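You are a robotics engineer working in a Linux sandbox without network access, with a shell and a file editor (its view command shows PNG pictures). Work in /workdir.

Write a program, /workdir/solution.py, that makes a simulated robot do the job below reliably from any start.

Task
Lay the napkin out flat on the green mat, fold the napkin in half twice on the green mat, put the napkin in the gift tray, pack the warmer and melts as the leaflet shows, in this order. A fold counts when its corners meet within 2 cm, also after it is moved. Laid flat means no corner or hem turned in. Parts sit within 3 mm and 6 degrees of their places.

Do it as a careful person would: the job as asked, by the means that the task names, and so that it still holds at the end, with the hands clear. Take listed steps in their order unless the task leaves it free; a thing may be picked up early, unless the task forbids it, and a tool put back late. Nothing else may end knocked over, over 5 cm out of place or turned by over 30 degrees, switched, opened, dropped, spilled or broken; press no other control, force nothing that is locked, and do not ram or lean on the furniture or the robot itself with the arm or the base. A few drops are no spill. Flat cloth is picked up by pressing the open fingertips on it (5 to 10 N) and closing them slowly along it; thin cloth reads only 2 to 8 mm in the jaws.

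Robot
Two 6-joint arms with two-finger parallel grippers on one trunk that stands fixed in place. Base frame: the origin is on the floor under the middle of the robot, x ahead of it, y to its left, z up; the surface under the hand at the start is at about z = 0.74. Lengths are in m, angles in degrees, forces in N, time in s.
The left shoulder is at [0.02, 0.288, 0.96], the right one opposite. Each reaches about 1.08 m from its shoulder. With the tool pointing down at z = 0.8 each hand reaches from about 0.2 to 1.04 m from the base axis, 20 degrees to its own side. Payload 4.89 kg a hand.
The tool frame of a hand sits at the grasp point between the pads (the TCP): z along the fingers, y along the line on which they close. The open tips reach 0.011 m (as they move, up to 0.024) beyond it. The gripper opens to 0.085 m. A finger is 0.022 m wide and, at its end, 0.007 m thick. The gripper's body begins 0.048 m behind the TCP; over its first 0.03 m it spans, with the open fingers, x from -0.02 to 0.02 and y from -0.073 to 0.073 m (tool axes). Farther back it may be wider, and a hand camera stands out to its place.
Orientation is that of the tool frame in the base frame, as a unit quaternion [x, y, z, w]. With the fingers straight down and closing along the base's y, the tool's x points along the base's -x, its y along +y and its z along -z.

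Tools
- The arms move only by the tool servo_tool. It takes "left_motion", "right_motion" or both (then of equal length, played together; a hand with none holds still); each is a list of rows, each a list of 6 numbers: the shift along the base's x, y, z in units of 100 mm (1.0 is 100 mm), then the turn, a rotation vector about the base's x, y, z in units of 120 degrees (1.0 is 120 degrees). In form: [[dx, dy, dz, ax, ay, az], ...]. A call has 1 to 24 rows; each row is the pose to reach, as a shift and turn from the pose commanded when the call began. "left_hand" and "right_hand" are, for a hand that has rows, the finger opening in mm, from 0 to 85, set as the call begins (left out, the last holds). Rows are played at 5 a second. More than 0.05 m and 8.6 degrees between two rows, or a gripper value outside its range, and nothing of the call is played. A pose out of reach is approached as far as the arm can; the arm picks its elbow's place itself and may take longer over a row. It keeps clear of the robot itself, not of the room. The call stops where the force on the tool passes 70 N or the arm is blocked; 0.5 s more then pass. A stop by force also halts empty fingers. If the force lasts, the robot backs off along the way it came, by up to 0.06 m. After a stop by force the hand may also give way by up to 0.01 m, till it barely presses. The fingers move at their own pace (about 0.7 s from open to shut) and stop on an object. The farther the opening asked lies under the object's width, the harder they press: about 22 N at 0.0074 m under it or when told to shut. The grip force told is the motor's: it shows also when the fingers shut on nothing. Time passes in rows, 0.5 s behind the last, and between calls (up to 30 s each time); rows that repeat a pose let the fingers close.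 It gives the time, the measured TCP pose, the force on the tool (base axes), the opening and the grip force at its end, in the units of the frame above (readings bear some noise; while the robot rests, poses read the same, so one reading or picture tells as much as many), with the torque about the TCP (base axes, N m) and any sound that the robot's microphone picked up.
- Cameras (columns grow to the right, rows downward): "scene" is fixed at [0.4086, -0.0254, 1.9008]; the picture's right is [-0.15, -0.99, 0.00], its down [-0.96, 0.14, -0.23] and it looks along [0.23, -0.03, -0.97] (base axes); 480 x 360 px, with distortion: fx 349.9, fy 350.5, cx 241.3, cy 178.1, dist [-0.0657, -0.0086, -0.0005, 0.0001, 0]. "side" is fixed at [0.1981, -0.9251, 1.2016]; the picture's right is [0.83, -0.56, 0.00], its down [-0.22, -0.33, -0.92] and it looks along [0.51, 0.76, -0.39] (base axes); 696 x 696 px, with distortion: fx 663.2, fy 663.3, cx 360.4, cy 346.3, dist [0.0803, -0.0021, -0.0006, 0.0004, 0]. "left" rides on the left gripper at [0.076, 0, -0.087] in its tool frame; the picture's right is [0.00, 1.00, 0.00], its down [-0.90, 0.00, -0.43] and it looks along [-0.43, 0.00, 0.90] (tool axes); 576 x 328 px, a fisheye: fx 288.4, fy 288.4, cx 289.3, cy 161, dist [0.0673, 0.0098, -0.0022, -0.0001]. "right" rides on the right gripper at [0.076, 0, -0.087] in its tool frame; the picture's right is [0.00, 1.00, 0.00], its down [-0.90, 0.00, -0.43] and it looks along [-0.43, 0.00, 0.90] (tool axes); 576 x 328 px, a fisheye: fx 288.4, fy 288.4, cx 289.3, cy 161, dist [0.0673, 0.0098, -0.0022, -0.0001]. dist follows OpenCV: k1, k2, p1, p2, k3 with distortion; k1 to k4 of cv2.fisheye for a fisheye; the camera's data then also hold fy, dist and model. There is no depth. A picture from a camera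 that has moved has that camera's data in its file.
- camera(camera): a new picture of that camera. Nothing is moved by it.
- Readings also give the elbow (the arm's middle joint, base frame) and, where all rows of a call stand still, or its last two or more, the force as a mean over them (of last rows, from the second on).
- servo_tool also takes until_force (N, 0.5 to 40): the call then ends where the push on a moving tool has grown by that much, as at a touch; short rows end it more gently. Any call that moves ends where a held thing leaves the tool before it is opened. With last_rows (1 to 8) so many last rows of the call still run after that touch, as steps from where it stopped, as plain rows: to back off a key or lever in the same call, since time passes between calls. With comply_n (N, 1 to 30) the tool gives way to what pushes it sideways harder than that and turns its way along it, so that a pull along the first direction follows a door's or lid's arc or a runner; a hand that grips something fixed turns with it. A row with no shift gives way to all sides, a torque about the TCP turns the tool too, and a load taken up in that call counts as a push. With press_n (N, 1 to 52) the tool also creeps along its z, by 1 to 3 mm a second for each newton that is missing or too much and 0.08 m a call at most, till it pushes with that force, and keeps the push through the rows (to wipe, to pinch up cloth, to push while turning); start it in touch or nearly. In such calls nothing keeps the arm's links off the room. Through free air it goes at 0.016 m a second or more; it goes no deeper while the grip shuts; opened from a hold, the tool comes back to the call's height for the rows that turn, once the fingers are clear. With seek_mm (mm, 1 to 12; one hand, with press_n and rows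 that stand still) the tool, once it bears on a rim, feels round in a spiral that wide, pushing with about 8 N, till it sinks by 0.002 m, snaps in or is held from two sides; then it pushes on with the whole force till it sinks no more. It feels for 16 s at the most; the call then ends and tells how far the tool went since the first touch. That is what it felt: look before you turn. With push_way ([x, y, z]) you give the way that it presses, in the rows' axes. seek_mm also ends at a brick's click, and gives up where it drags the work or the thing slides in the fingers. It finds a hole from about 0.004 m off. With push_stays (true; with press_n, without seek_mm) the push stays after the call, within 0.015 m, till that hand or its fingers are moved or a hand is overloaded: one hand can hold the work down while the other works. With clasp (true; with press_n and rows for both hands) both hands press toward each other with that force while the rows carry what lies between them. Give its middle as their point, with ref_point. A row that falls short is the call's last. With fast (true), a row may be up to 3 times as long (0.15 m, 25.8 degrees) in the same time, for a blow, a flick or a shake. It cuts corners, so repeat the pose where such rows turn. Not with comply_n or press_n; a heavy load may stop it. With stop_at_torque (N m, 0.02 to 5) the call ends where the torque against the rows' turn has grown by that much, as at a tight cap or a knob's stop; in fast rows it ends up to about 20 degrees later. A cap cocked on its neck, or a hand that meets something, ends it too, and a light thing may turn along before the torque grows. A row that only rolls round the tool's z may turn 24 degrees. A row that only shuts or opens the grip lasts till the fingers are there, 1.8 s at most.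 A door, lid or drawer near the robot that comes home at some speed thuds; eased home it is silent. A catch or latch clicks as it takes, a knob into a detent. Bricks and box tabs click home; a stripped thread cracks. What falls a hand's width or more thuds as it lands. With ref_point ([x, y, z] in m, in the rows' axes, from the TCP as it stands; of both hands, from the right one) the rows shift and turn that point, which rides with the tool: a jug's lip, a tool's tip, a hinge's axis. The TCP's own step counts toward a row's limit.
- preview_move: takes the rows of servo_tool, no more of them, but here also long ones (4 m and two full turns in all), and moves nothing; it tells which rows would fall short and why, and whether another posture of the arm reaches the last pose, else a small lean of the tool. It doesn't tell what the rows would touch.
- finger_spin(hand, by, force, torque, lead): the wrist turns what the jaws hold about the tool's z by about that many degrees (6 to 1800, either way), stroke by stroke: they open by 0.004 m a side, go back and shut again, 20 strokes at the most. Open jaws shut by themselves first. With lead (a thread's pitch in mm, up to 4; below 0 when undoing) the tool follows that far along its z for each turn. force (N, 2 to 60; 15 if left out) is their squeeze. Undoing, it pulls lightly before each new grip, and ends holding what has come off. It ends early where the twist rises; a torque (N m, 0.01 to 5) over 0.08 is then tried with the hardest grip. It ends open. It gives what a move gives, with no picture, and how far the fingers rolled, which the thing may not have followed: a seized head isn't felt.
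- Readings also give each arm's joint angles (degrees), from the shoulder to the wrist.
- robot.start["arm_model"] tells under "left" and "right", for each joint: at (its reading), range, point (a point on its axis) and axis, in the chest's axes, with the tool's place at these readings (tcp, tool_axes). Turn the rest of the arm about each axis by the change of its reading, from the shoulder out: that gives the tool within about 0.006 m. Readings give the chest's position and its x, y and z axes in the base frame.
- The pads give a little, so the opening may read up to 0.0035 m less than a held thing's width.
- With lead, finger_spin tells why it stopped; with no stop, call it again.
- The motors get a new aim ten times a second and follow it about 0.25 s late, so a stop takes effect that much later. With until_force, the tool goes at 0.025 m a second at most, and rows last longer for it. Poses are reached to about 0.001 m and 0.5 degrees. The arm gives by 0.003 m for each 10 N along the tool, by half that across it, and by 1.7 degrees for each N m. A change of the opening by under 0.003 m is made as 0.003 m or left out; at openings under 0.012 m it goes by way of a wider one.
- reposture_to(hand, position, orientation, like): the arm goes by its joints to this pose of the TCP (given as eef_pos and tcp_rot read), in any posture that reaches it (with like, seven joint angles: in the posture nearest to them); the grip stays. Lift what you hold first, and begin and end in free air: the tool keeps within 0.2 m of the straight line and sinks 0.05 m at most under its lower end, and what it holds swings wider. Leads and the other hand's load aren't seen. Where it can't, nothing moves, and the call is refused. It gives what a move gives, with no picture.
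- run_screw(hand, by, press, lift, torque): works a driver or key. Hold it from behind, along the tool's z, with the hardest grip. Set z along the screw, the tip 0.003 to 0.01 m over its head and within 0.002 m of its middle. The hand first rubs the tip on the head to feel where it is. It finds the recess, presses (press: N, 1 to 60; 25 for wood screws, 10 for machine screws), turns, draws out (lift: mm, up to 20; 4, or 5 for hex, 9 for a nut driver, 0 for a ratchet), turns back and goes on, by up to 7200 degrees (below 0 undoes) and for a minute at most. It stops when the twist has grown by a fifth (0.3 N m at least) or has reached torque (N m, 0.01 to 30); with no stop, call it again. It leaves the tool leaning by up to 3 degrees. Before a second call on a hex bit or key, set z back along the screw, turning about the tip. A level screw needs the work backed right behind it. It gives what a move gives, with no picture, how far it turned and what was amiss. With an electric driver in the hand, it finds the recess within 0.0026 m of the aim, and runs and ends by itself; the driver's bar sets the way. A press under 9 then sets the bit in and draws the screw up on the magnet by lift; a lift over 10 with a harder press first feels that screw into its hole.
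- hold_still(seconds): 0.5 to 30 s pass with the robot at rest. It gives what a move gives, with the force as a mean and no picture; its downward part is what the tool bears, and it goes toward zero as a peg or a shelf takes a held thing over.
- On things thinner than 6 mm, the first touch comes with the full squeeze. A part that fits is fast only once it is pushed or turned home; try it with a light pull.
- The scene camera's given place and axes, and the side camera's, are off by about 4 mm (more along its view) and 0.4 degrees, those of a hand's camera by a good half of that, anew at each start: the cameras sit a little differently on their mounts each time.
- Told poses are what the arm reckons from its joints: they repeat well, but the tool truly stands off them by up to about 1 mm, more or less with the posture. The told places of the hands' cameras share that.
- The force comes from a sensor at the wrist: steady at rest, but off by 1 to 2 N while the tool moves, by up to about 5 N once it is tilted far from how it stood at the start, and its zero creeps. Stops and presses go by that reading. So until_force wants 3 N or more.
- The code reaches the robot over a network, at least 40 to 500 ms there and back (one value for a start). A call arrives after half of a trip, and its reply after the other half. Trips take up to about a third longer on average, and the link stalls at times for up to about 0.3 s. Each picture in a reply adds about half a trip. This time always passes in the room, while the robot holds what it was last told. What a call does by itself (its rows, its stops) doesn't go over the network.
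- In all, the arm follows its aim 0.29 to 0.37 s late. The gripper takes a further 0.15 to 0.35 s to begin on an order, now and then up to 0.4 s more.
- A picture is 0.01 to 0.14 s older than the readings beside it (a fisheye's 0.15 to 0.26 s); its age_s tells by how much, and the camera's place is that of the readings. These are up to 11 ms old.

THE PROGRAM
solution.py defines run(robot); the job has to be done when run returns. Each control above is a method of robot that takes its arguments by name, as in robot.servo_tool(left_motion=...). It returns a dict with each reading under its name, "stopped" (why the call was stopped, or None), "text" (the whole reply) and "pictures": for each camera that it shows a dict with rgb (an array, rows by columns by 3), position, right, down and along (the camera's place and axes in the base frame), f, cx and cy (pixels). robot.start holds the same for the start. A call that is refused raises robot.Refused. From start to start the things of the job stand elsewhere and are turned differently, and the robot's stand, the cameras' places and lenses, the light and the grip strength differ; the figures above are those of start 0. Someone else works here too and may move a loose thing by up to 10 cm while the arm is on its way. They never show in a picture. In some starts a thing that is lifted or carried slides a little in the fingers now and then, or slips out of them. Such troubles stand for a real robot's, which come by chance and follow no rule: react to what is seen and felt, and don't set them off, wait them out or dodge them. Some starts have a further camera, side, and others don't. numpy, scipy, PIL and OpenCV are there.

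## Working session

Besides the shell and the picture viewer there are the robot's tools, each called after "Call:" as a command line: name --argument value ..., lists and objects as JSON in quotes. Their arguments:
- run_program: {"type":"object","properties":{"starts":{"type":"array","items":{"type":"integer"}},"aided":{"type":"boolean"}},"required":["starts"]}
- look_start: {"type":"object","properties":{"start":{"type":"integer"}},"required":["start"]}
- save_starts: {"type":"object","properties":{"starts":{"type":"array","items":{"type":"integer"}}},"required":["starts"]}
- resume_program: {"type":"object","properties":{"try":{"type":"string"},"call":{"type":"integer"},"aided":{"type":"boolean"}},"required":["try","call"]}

Start 0 reads:
clock: 0.0
left_eef_pos: [0.5449, 0.1316, 1.0178]
left_tcp_rot: [-0.001, 1.0, -0.001, 0.001]
left_ft_force: [0.0, 0.0, 0.0]
left_wrist_torque: [0.0, 0.0, 0.0]
left_width: 0.0851
left_grasp_force: 0.0
left_joint angles: [17.0, 10.0, 0.0, 97.6, 107.8, 90.0, 17.0]
left_elbow: [0.129, 0.392, 1.3779]
right_eef_pos: [0.5935, -0.454, 1.0784]
right_tcp_rot: [0.001, 1.0, 0.0, 0.001]
right_ft_force: [0.0, 0.0, 0.0]
right_wrist_torque: [0.0, 0.0, 0.0]
right_width: 0.0851
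right_grasp_force: 0.1
right_joint angles: [-18.2, 4.0, 0.0, 95.3, 99.5, 89.9, -18.1]
right_elbow: [0.091, -0.423, 1.3842]
chest position: [-0.0001, -0.0002, 0.96]
chest axes: [[1.0, 0.0004, 0.0], [-0.0004, 1.0, 0.0], [0.0, 0.0, 1.0]]
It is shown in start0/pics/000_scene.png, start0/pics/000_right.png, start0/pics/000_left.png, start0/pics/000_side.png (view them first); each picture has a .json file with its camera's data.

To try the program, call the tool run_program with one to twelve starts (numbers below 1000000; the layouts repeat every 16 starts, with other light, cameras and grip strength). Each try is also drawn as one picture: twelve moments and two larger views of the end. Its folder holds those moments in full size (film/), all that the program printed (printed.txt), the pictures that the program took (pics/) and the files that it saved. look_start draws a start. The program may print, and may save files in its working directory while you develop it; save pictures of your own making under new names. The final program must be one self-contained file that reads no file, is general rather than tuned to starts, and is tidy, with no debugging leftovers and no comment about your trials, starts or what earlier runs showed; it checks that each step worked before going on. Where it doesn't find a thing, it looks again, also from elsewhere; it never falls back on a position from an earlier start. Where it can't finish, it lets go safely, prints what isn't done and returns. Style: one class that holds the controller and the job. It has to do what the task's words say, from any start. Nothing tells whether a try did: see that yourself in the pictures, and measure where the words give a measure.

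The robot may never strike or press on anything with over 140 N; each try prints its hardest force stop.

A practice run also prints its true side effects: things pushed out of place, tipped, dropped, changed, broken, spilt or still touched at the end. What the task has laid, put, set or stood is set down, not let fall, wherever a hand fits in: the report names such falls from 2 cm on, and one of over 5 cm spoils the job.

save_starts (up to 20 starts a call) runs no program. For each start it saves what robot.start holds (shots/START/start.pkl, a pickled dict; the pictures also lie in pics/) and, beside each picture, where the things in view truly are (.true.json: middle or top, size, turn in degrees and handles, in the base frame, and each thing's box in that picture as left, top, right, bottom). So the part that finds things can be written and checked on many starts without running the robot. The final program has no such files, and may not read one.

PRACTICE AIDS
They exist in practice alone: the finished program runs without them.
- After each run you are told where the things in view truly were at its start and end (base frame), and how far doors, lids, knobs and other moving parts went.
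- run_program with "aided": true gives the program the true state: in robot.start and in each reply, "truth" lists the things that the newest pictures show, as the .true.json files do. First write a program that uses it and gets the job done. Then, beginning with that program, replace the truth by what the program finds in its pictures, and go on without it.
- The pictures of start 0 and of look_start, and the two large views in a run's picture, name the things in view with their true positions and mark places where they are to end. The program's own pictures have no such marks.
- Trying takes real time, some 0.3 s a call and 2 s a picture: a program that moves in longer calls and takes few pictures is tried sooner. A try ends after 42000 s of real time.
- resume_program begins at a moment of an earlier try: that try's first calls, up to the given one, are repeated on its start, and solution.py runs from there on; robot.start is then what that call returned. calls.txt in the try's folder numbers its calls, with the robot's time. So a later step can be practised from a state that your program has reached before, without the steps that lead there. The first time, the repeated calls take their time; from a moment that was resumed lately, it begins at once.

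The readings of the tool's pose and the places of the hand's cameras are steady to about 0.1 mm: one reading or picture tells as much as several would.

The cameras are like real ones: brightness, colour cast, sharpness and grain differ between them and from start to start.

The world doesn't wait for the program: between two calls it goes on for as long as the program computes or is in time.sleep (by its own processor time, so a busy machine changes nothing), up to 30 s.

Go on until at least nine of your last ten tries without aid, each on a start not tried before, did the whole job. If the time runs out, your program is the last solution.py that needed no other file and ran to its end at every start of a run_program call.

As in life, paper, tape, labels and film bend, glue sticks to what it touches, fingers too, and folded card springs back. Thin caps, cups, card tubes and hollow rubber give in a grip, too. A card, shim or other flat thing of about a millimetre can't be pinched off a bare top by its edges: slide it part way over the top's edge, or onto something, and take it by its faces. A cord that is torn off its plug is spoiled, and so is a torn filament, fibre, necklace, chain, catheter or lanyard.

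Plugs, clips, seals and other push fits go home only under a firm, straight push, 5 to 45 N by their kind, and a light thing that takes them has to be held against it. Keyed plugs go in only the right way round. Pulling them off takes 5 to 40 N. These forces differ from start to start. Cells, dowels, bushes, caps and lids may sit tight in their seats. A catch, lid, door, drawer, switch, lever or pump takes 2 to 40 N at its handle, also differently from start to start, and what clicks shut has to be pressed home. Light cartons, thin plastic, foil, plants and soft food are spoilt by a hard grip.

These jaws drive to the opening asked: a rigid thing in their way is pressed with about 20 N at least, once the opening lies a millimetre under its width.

```bash
cd /workdir; ls -laR . | head -60; nproc; free -g; python3 -c "import numpy, scipy, cv2, PIL; print(numpy.__version__, scipy.__version__, cv2.__version__, PIL.__version__)"
```

```text
.:
total 16
drwxr-xr-x  4 agent agent 4096 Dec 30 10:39 .
drwxr-xr-x 22 root  root  4096 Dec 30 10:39 ..
drwxr-xr-x  2 agent agent 4096 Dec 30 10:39 pics
drwxr-xr-x  3 agent agent 4096 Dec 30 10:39 start0

./pics:
total 8
drwxr-xr-x 2 agent agent 4096 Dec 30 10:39 .
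drwxr-xr-x 4 agent agent 4096 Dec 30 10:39 ..

./start0:
total 12
drwxr-xr-x 3 agent agent 4096 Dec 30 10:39 .
drwxr-xr-x 4 agent agent 4096 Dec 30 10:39 ..
drwxr-xr-x 2 agent agent 4096 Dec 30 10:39 pics

./start0/pics:
total 1652
drwxr-xr-x 2 agent agent   4096 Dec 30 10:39 .
drwxr-xr-x 3 agent agent   4096 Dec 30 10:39 ..
-rw-r--r-- 1 agent agent    273 Jan  1  1970 000_left.json
-rw-r--r-- 1 agent agent 273975 Jan  1  1970 000_left.png
-rw-r--r-- 1 agent agent    272 Jan  1  1970 000_right.json
-rw-r--r-- 1 agent agent 305255 Jan  1  1970 000_right.png
-rw-r--r-- 1 agent agent    278 Jan  1  1970 000_scene.json
-rw-r--r-- 1 agent agent 302206 Jan  1  1970 000_scene.png
-rw-r--r-- 1 agent agent    278 Jan  1  1970 000_side.json
-rw-r--r-- 1 agent agent 780850 Jan  1  1970 000_side.png
2
               total        used        free      shared  buff/cache   available
Mem:               3           0           3           0           0           3
Swap:              0           0           0
2.3.5 1.16.1 4.12.0 12.3.0
```

View /workdir/start0/pics/000_scene.png

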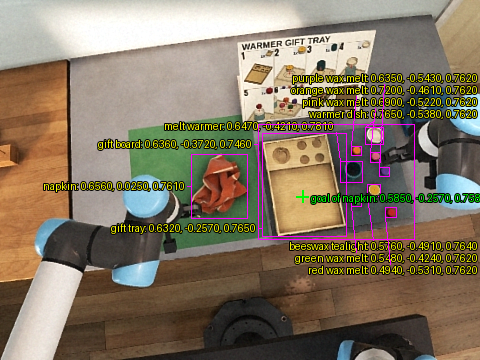

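View /workdir/start0/pics/000_right.png

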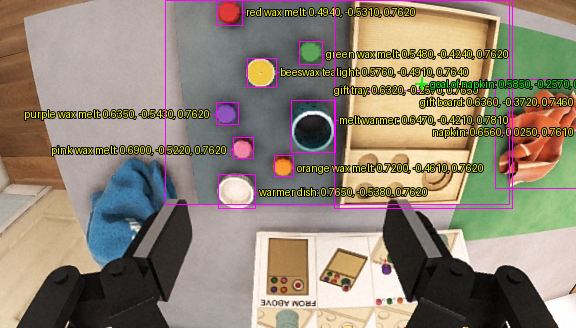

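View /workdir/start0/pics/000_left.png

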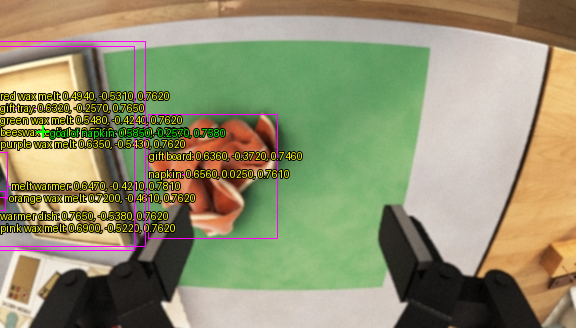

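View /workdir/start0/pics/000_side.png

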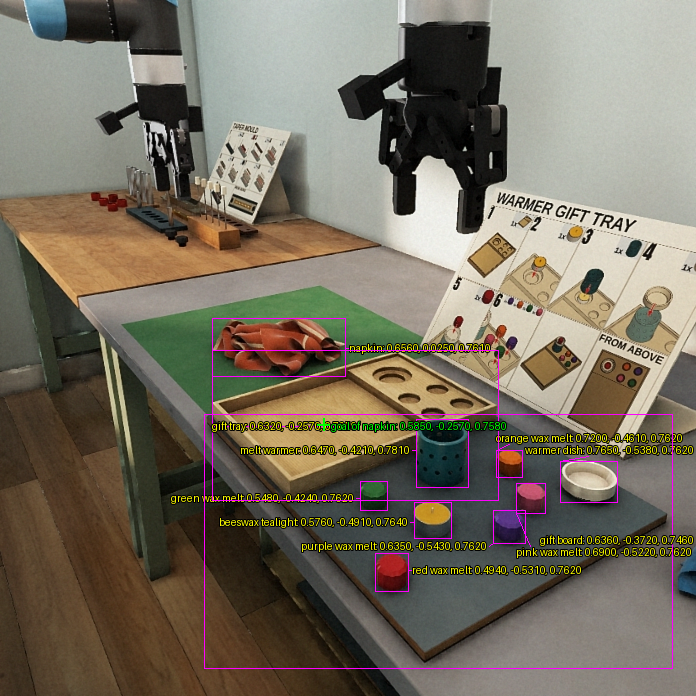

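Call:
save_starts --starts '[0,1,2,3,4,5,6,7,8,9,10,11,12,13,14,15]'

```text
shots/0: start.pkl, pics/000_scene.true.json, pics/000_right.true.json, pics/000_left.true.json, pics/000_side.true.json
shots/1: start.pkl, pics/000_scene.true.json, pics/000_right.true.json, pics/000_left.true.json, pics/000_side.true.json
shots/2: start.pkl, pics/000_scene.true.json, pics/000_right.true.json, pics/000_left.true.json, pics/000_side.true.json
shots/3: start.pkl, pics/000_scene.true.json, pics/000_right.true.json, pics/000_left.true.json, pics/000_side.true.json
shots/4: start.pkl, pics/000_scene.true.json, pics/000_right.true.json, pics/000_left.true.json, pics/000_side.true.json
shots/5: start.pkl, pics/000_scene.true.json, pics/000_right.true.json, pics/000_left.true.json, pics/000_side.true.json
shots/6: start.pkl, pics/000_scene.true.json, pics/000_right.true.json, pics/000_left.true.json, pics/000_side.true.json
shots/7: start.pkl, pics/000_scene.true.json, pics/000_right.true.json, pics/000_left.true.json, pics/000_side.true.json
shots/8: start.pkl, pics/000_scene.true.json, pics/000_right.true.json, pics/000_left.true.json, pics/000_side.true.json
shots/9: start.pkl, pics/000_scene.true.json, pics/000_right.true.json, pics/000_left.true.json, pics/000_side.true.json
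shots/10: start.pkl, pics/000_scene.true.json, pics/000_right.true.json, pics/000_left.true.json, pics/000_side.true.json
shots/11: start.pkl, pics/000_scene.true.json, pics/000_right.true.json, pics/000_left.true.json, pics/000_side.true.json
shots/12: start.pkl, pics/000_scene.true.json, pics/000_right.true.json, pics/000_left.true.json, pics/000_side.true.json
shots/13: start.pkl, pics/000_scene.true.json, pics/000_right.true.json, pics/000_left.true.json, pics/000_side.true.json
shots/14: start.pkl, pics/000_scene.true.json, pics/000_right.true.json, pics/000_left.true.json, pics/000_side.true.json
shots/15: start.pkl, pics/000_scene.true.json, pics/000_right.true.json, pics/000_left.true.json, pics/000_side.true.json
```

```bash
cd /workdir; cat start0/pics/*.json; ls -R shots | head -40; which gcc g++ cc; pip list 2>/dev/null; python3 --version
```

```text
{"position": [0.4685, 0.1316, 1.1046], "right": [0.0004, 1.0, -0.0013], "down": [0.9024, 0.0001, 0.4309], "along": [0.4309, -0.0013, -0.9024], "f": 288.4, "cx": 289.3, "cy": 161.0, "fy": 288.4, "dist": [0.0673, 0.0098, -0.0022, -0.0001], "model": "fisheye", "age_s": 0.221}{"position": [0.5172, -0.4533, 1.165], "right": [0.0029, 1.0, 0.0009], "down": [0.9022, -0.003, 0.4313], "along": [0.4313, -0.0005, -0.9022], "f": 288.4, "cx": 289.3, "cy": 161.0, "fy": 288.4, "dist": [0.0673, 0.0098, -0.0022, -0.0001], "model": "fisheye", "age_s": 0.169}{"position": [0.4086, -0.0254, 1.9008], "right": [-0.1459, -0.9893, 0.0], "down": [-0.9623, 0.142, -0.232], "along": [0.2295, -0.0339, -0.9727], "f": 349.9, "cx": 241.3, "cy": 178.1, "fy": 350.5, "dist": [-0.0657, -0.0086, -0.0005, 0.0001, 0], "model": "radial", "age_s": 0.104}{"position": [0.1981, -0.9251, 1.2016], "right": [0.8311, -0.5561, 0.0], "down": [-0.2196, -0.3281, -0.9188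], "along": [0.5109, 0.7636, -0.3948], "f": 663.2, "cx": 360.4, "cy": 346.3, "fy": 663.3, "dist": [0.0803, -0.0021, -0.0006, 0.0004, 0], "model": "radial", "age_s": 0.104}shots:
0
1
10
11
12
13
14
15
2
3
4
5
6
7
8
9

shots/0:
pics
start.pkl

shots/0/pics:
000_left.json
000_left.png
000_left.true.json
000_right.json
000_right.png
000_right.true.json
000_scene.json
000_scene.png
000_scene.true.json
000_side.json
000_side.png
000_side.true.json

shots/1:
pics
start.pkl

Python 3.13.15which: no gcc in (/usr/local/sbin:/usr/local/bin:/usr/sbin:/usr/bin:/sbin:/bin)
which: no g++ in (/usr/local/sbin:/usr/local/bin:/usr/sbin:/usr/bin:/sbin:/bin)
which: no cc in (/usr/local/sbin:/usr/local/bin:/usr/sbin:/usr/bin:/sbin:/bin)
```

```bash
cd /workdir; python3 - <<'E'
import pickle, json
s=pickle.load(open('shots/0/start.pkl','rb'))
for k,v in s.items():
    if k=='pictures':
        for c,p in v.items():
            print(c,{a:(b.shape if a=='rgb' else b) for a,b in p.items()})
    else: print(k,repr(v))
E
cat shots/0/pics/000_scene.true.json
```

```text
stopped None
text 'clock: 0.0\nleft_eef_pos: [0.5449, 0.1316, 1.0178]\nleft_tcp_rot: [-0.001, 1.0, -0.001, 0.001]\nleft_ft_force: [0.0, 0.0, 0.0]\nleft_wrist_torque: [0.0, 0.0, 0.0]\nleft_width: 0.0851\nleft_grasp_force: 0.0\nleft_joint angles: [17.0, 10.0, 0.0, 97.6, 107.8, 90.0, 17.0]\nleft_elbow: [0.129, 0.392, 1.3779]\nright_eef_pos: [0.5935, -0.454, 1.0784]\nright_tcp_rot: [0.001, 1.0, 0.0, 0.001]\nright_ft_force: [0.0, 0.0, 0.0]\nright_wrist_torque: [0.0, 0.0, 0.0]\nright_width: 0.0851\nright_grasp_force: 0.1\nright_joint angles: [-18.2, 4.0, 0.0, 95.3, 99.5, 89.9, -18.1]\nright_elbow: [0.091, -0.423, 1.3842]\nchest position: [-0.0001, -0.0002, 0.96]\nchest axes: [[1.0, 0.0004, 0.0], [-0.0004, 1.0, 0.0], [0.0, 0.0, 1.0]]'
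clock 0.0
left_eef_pos [0.5449, 0.1316, 1.0178]
left_tcp_rot [-0.001, 1.0, -0.001, 0.001]
left_ft_force [0.0, 0.0, 0.0]
left_wrist_torque [0.0, 0.0, 0.0]
left_width 0.0851
left_grasp_force 0.0
left_joint angles [17.0, 10.0, 0.0, 97.6, 107.8, 90.0, 17.0]
left_elbow [0.129, 0.392, 1.3779]
right_eef_pos [0.5935, -0.454, 1.0784]
right_tcp_rot [0.001, 1.0, 0.0, 0.001]
right_ft_force [0.0, 0.0, 0.0]
right_wrist_torque [0.0, 0.0, 0.0]
right_width 0.0851
right_grasp_force 0.1
right_joint angles [-18.2, 4.0, 0.0, 95.3, 99.5, 89.9, -18.1]
right_elbow [0.091, -0.423, 1.3842]
chest position [-0.0001, -0.0002, 0.96]
chest axes [[1.0, 0.0004, 0.0], [-0.0004, 1.0, 0.0], [0.0, 0.0, 1.0]]
scene {'position': array([ 0.4086, -0.0254,  1.9008]), 'right': array([-0.1459, -0.9893,  0.    ]), 'down': array([-0.9623,  0.142 , -0.232 ]), 'along': array([ 0.2295, -0.0339, -0.9727]), 'f': 349.9, 'cx': 241.3, 'cy': 178.1, 'fy': 350.5, 'dist': array([-0.0657, -0.0086, -0.0005,  0.0001,  0.    ]), 'model': 'radial', 'age_s': 0.104, 'rgb': (360, 480, 3)}
right {'position': array([ 0.5172, -0.4533,  1.165 ]), 'right': array([2.9e-03, 1.0e+00, 9.0e-04]), 'down': array([ 0.9022, -0.003 ,  0.4313]), 'along': array([ 4.313e-01, -5.000e-04, -9.022e-01]), 'f': 288.4, 'cx': 289.3, 'cy': 161.0, 'fy': 288.4, 'dist': array([ 0.0673,  0.0098, -0.0022, -0.0001]), 'model': 'fisheye', 'age_s': 0.169, 'rgb': (328, 576, 3)}
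left {'position': array([0.4685, 0.1316, 1.1046]), 'right': array([ 4.0e-04,  1.0e+00, -1.3e-03]), 'down': array([9.024e-01, 1.000e-04, 4.309e-01]), 'along': array([ 0.4309, -0.0013, -0.9024]), 'f': 288.4, 'cx': 289.3, 'cy': 161.0, 'fy': 288.4, 'dist': array([ 0.0673,  0.0098, -0.0022, -0.0001]), 'model': 'fisheye', 'age_s': 0.221, 'rgb': (328, 576, 3)}
side {'position': array([ 0.1981, -0.9251,  1.2016]), 'right': array([ 0.8311, -0.5561,  0.    ]), 'down': array([-0.2196, -0.3281, -0.9188]), 'along': array([ 0.5109,  0.7636, -0.3948]), 'f': 663.2, 'cx': 360.4, 'cy': 346.3, 'fy': 663.3, 'dist': array([ 0.0803, -0.0021, -0.0006,  0.0004,  0.    ]), 'model': 'radial', 'age_s': 0.104, 'rgb': (696, 696, 3)}
arm_model {'left': {'at': [17.0, 10.04, 0.0, 97.62, 107.79, 89.95, 17.03], 'range': [[-170.0, 170.0], [-95.0, 112.0], [0.0, 0.0], [2.0, 164.0], [-66.0, 273.0], [-170.0, 170.0], [-175.0, 175.0]], 'point': [[0.06, 0.42, 0.0], [0.0197, 0.288, 0.0], [0.0197, 0.288, 0.0], [0.1288, 0.3917, 0.4185], [0.486, 0.2825, 0.2996], [0.4489, 0.161, 0.2996], [0.5447, 0.1316, 0.1998]], 'axis': [[0.0, 0.0, -1.0], [0.2923, 0.9563, 0.0], [0.0, 0.0, 0.0], [0.2923, 0.9563, 0.0], [-0.2923, -0.9563, 0.0], [0.9563, -0.2923, 0.0023], [-0.0019, 0.0015, 1.0]], 'slides': [False, False, False, False, False, False, False], 'tcp': [0.545, 0.1314, 0.0578], 'tool_axes': [[-1.0, -0.0006, -0.0019], [-0.0006, 1.0, -0.0015], [0.0019, -0.0015, -1.0]]}, 'right': {'at': [-18.23, 4.04, 0.0, 95.34, 99.49, 89.93, -18.11], 'range': [[-170.0, 170.0], [-95.0, 112.0], [0.0, 0.0], [2.0, 164.0], [-66.0, 273.0], [-170.0, 170.0], [-175.0, 175.0]], 'point': [[0.06, -0.42, 0.0], [0.1032, -0.2889, 0.0], [0.1032, -0.2889, 0.0], [0.0906, -0.4227, 0.4239], [0.458, -0.5437, 0.3601], [0.4977, -0.4231, 0.3601], [0.5929, -0.4543, 0.2603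]], 'axis': [[0.0, 0.0, 1.0], [0.3128, 0.9498, 0.0], [0.0, 0.0, 0.0], [0.3128, 0.9498, 0.0], [-0.3128, -0.9498, 0.0], [-0.9498, 0.3128, -0.002], [0.0023, 0.0006, -1.0]], 'slides': [False, False, False, False, False, False, False], 'tcp': [0.5932, -0.4542, 0.1182], 'tool_axes': [[-1.0, 0.002, -0.0023], [0.002, 1.0, 0.0006], [0.0023, 0.0006, -1.0]]}}
{"time_s": 0.0, "things": [{"name": "napkin", "centre": [0.656, 0.025, 0.761], "corners": [[0.571, 0.098, 0.744], [0.633, -0.07, 0.757], [0.782, -0.001, 0.741], [0.638, 0.116, 0.756]], "top_z": 0.798, "own_corners": [[0.571, 0.098, 0.744], [0.616, -0.027, 0.741], [0.626, 0.018, 0.798], [0.782, -0.001, 0.741]], "lies_open": 0.22, "box": [191, 154, 247, 218]}, {"name": "green mat", "top": [0.698, 0.098, 0.74], "size": [0.44, 0.44], "yaw": -90.0}, {"name": "gift tray", "top": [0.585, -0.257, 0.758], "size": [0.208, 0.208], "yaw": -90.0}, {"name": "beeswax tealight", "centre": [0.576, -0.491, 0.764], "size": [0.038, 0.038, 0.024], "yaw": 82.0, "tilt": 0, "foot_top_z": [0.752, 0.776], "box": [367, 184, 380, 196]}, {"name": "melt warmer", "centre": [0.647, -0.421, 0.781], "size": [0.058, 0.058, 0.058], "yaw": 72.0, "tilt": 0, "foot_top_z": [0.752, 0.81], "box": [340, 161, 362, 182]}, {"name": "warmer dish", "centre": [0.765, -0.538, 0.762], "size": [0.058, 0.058, 0.021], "yaw": 105.0, "tilt": 0, "foot_top_z": [0.752, 0.773], "box": [365, 127, 383, 144]}, {"name": "pink wax melt", "centre": [0.69, -0.522, 0.762], "size": [0.03, 0.03, 0.021], "yaw": -168.0, "tilt": 0, "foot_top_z": [0.752, 0.773], "box": [370, 152, 380, 162]}, {"name": "green wax melt", "centre": [0.548, -0.424, 0.762], "size": [0.03, 0.03, 0.021], "yaw": -122.0, "tilt": 0, "foot_top_z": [0.752, 0.773], "box": [351, 196, 361, 206]}, {"name": "orange wax melt", "centre":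 [0.72, -0.461, 0.762], "size": [0.03, 0.03, 0.021], "yaw": 161.0, "tilt": 0, "foot_top_z": [0.752, 0.773], "box": [351, 146, 361, 155]}, {"name": "purple wax melt", "centre": [0.635, -0.543, 0.762], "size": [0.03, 0.03, 0.021], "yaw": 88.0, "tilt": 0, "foot_top_z": [0.752, 0.773], "box": [379, 167, 389, 176]}, {"name": "red wax melt", "centre": [0.494, -0.531, 0.762], "size": [0.03, 0.03, 0.021], "yaw": -80.0, "tilt": 0, "foot_top_z": [0.752, 0.773], "box": [385, 207, 396, 217]}, {"name": "gift board", "centre": [0.636, -0.372, 0.746], "size": [0.48, 0.335, 0.012], "yaw": -90.0, "tilt": 0, "foot_top_z": [0.74, 0.752], "box": [258, 124, 414, 239]}, {"name": "gift tray", "centre": [0.632, -0.257, 0.765], "size": [0.222, 0.317, 0.026], "yaw": -90.0, "tilt": 0, "foot_top_z": [0.752, 0.778], "box": [262, 133, 346, 236]}]}
```

```bash
cd /workdir; mkdir -p v; python3 - <<'E'
from PIL import Image
for cam,n in (('scene',4),('right',3),('left',3),('side',4)):
    ims=[Image.open(f'shots/{i}/pics/000_{cam}.png') for i in range(16)]
    print([i.size for i in ims])
    w,h=ims[0].size
    if cam=='side': w,h=480,480
    W=Image.new('RGB',(w*n,h*((15+n)//n)))
    for i,im in enumerate(ims): W.paste(im.resize((w,h)),((i%n)*w,(i//n)*h))
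    W.save(f'v/all_{cam}.png')
E
```

```text
[(480, 360), (480, 360), (480, 360), (480, 360), (480, 360), (480, 360), (480, 360), (480, 360), (480, 360), (480, 360), (480, 360), (480, 360), (480, 360), (480, 360), (480, 360), (480, 360)]
[(576, 328), (576, 328), (576, 328), (576, 328), (576, 328), (576, 328), (576, 328), (576, 328), (576, 328), (576, 328), (576, 328), (576, 328), (576, 328), (576, 328), (576, 328), (576, 328)]
[(576, 328), (576, 328), (576, 328), (576, 328), (576, 328), (576, 328), (576, 328), (576, 328), (576, 328), (576, 328), (576, 328), (576, 328), (576, 328), (576, 328), (576, 328), (576, 328)]
[(696, 696), (696, 696), (696, 696), (696, 696), (696, 696), (696, 696), (696, 696), (696, 696), (696, 696), (696, 696), (696, 696), (696, 696), (696, 696), (696, 696), (696, 696), (696, 696)]
```

View /workdir/v/all_scene.png

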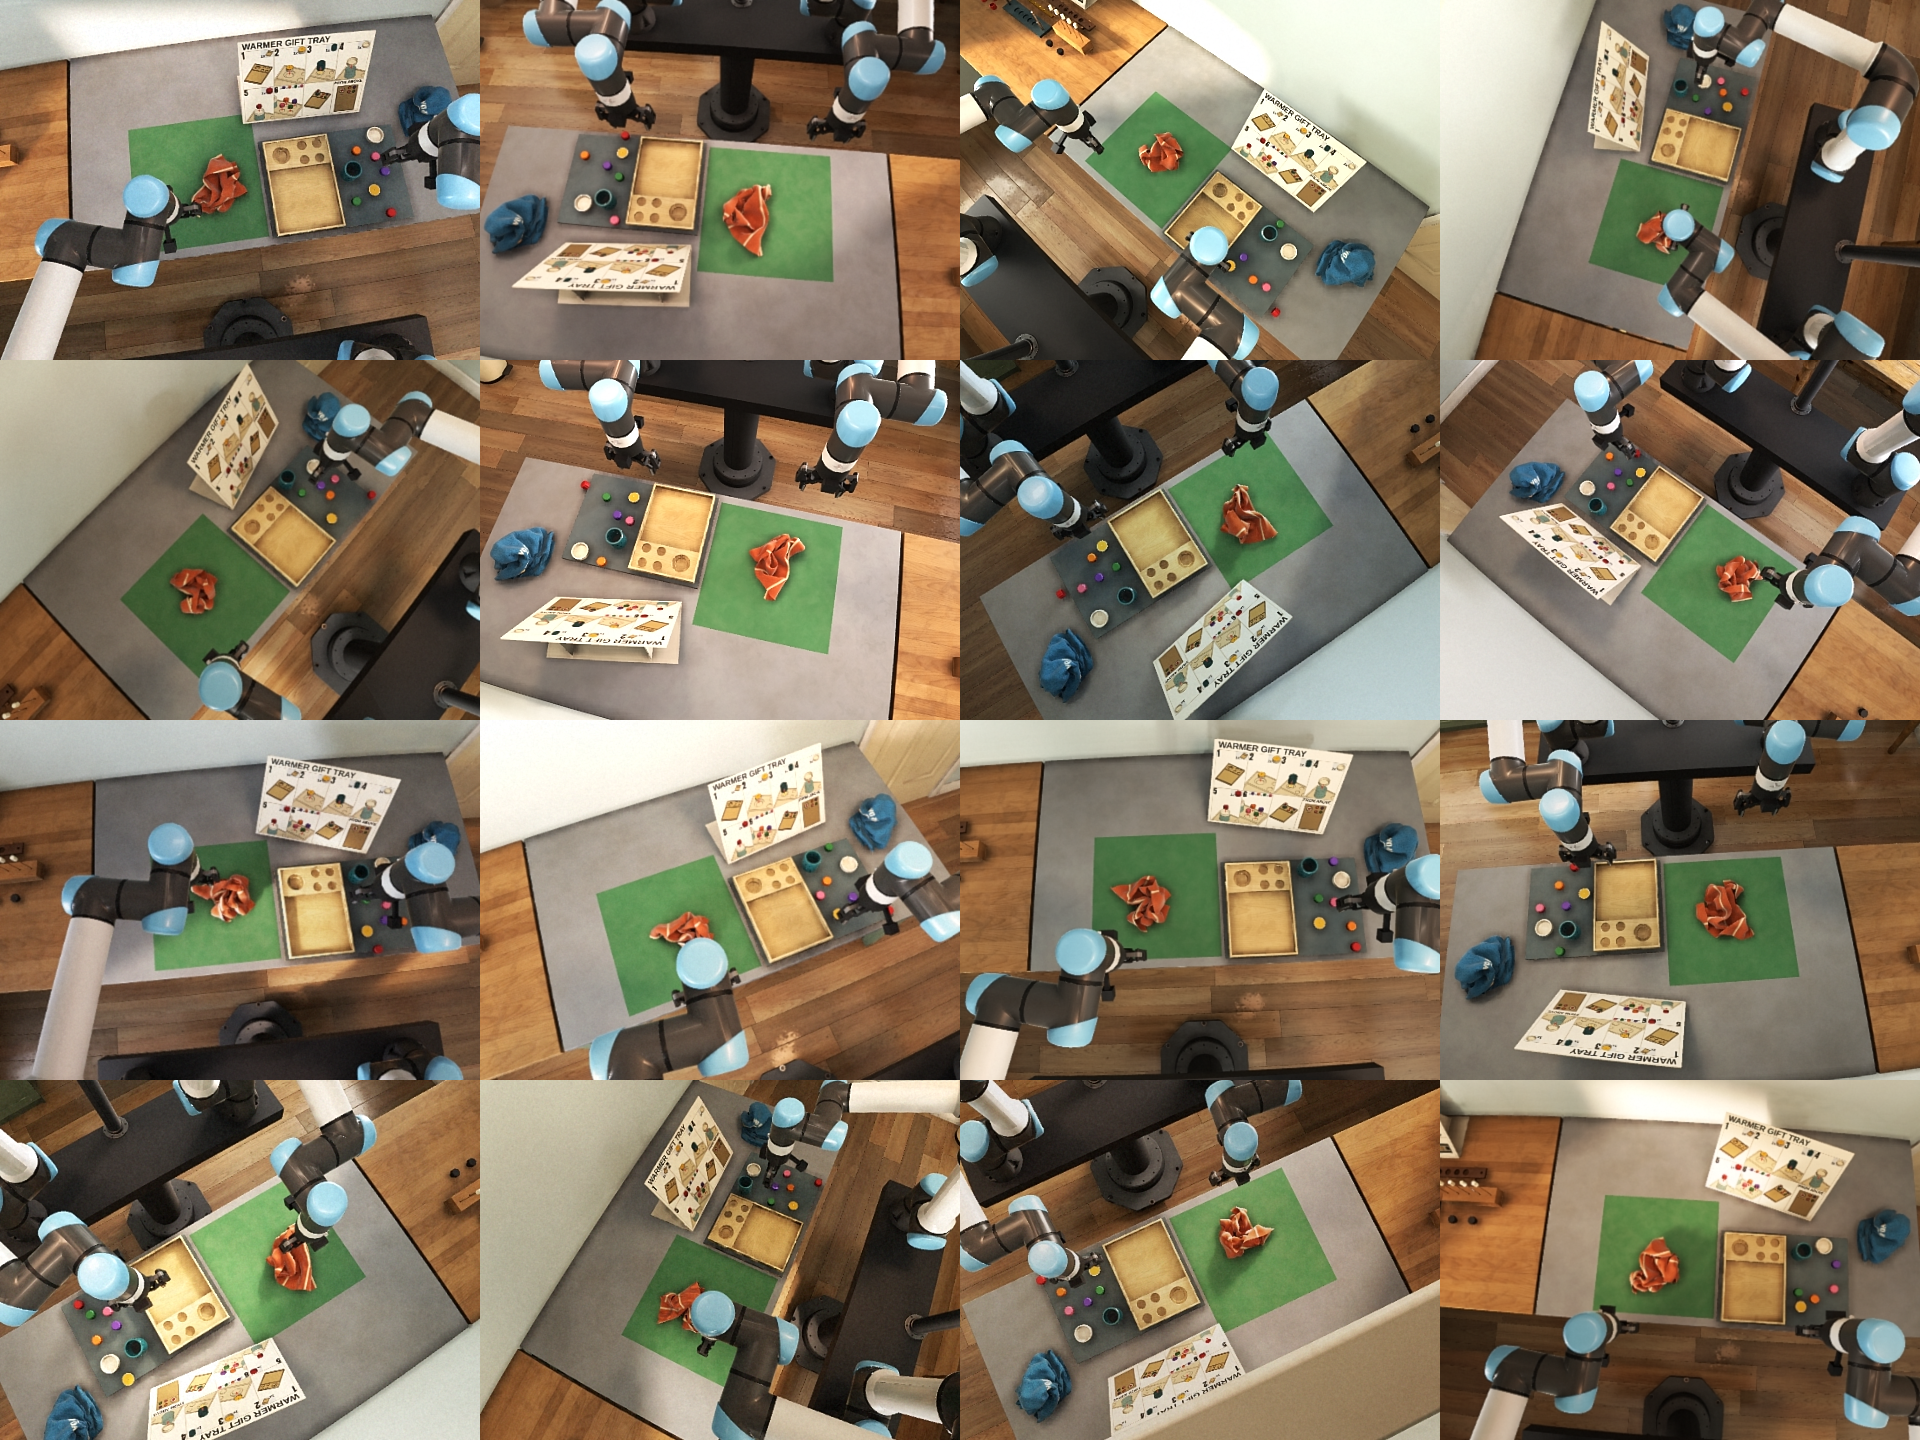

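View /workdir/v/all_side.png

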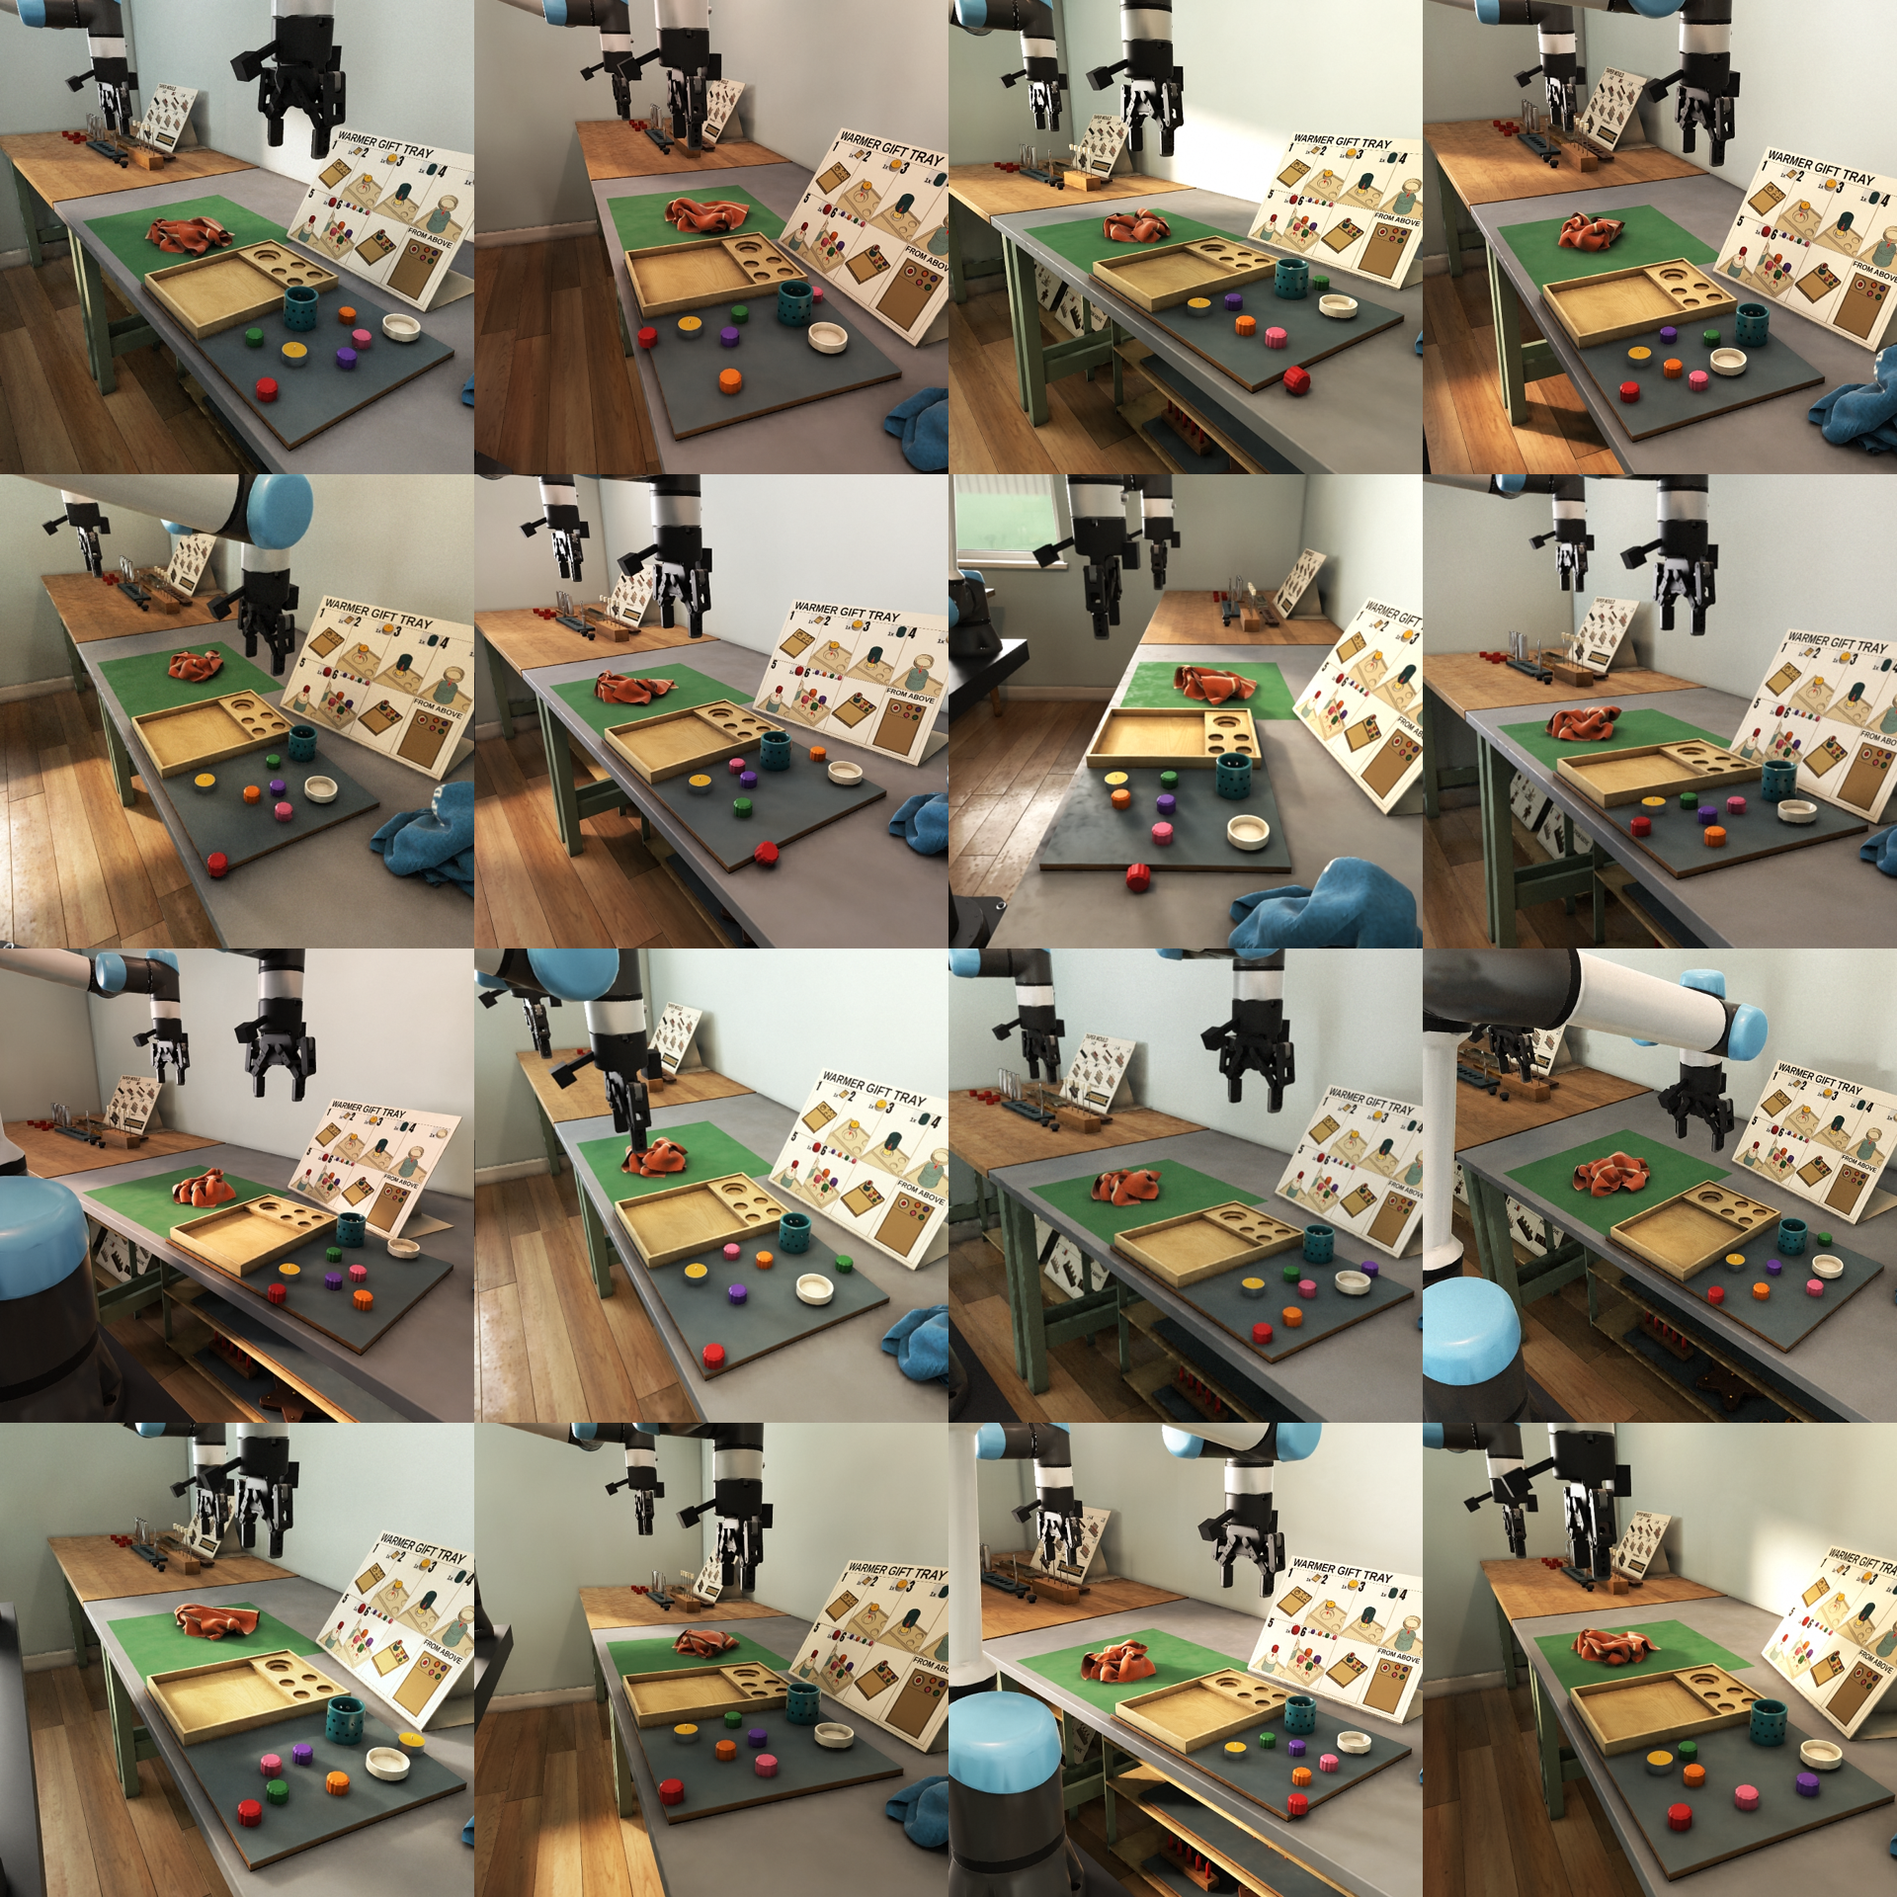

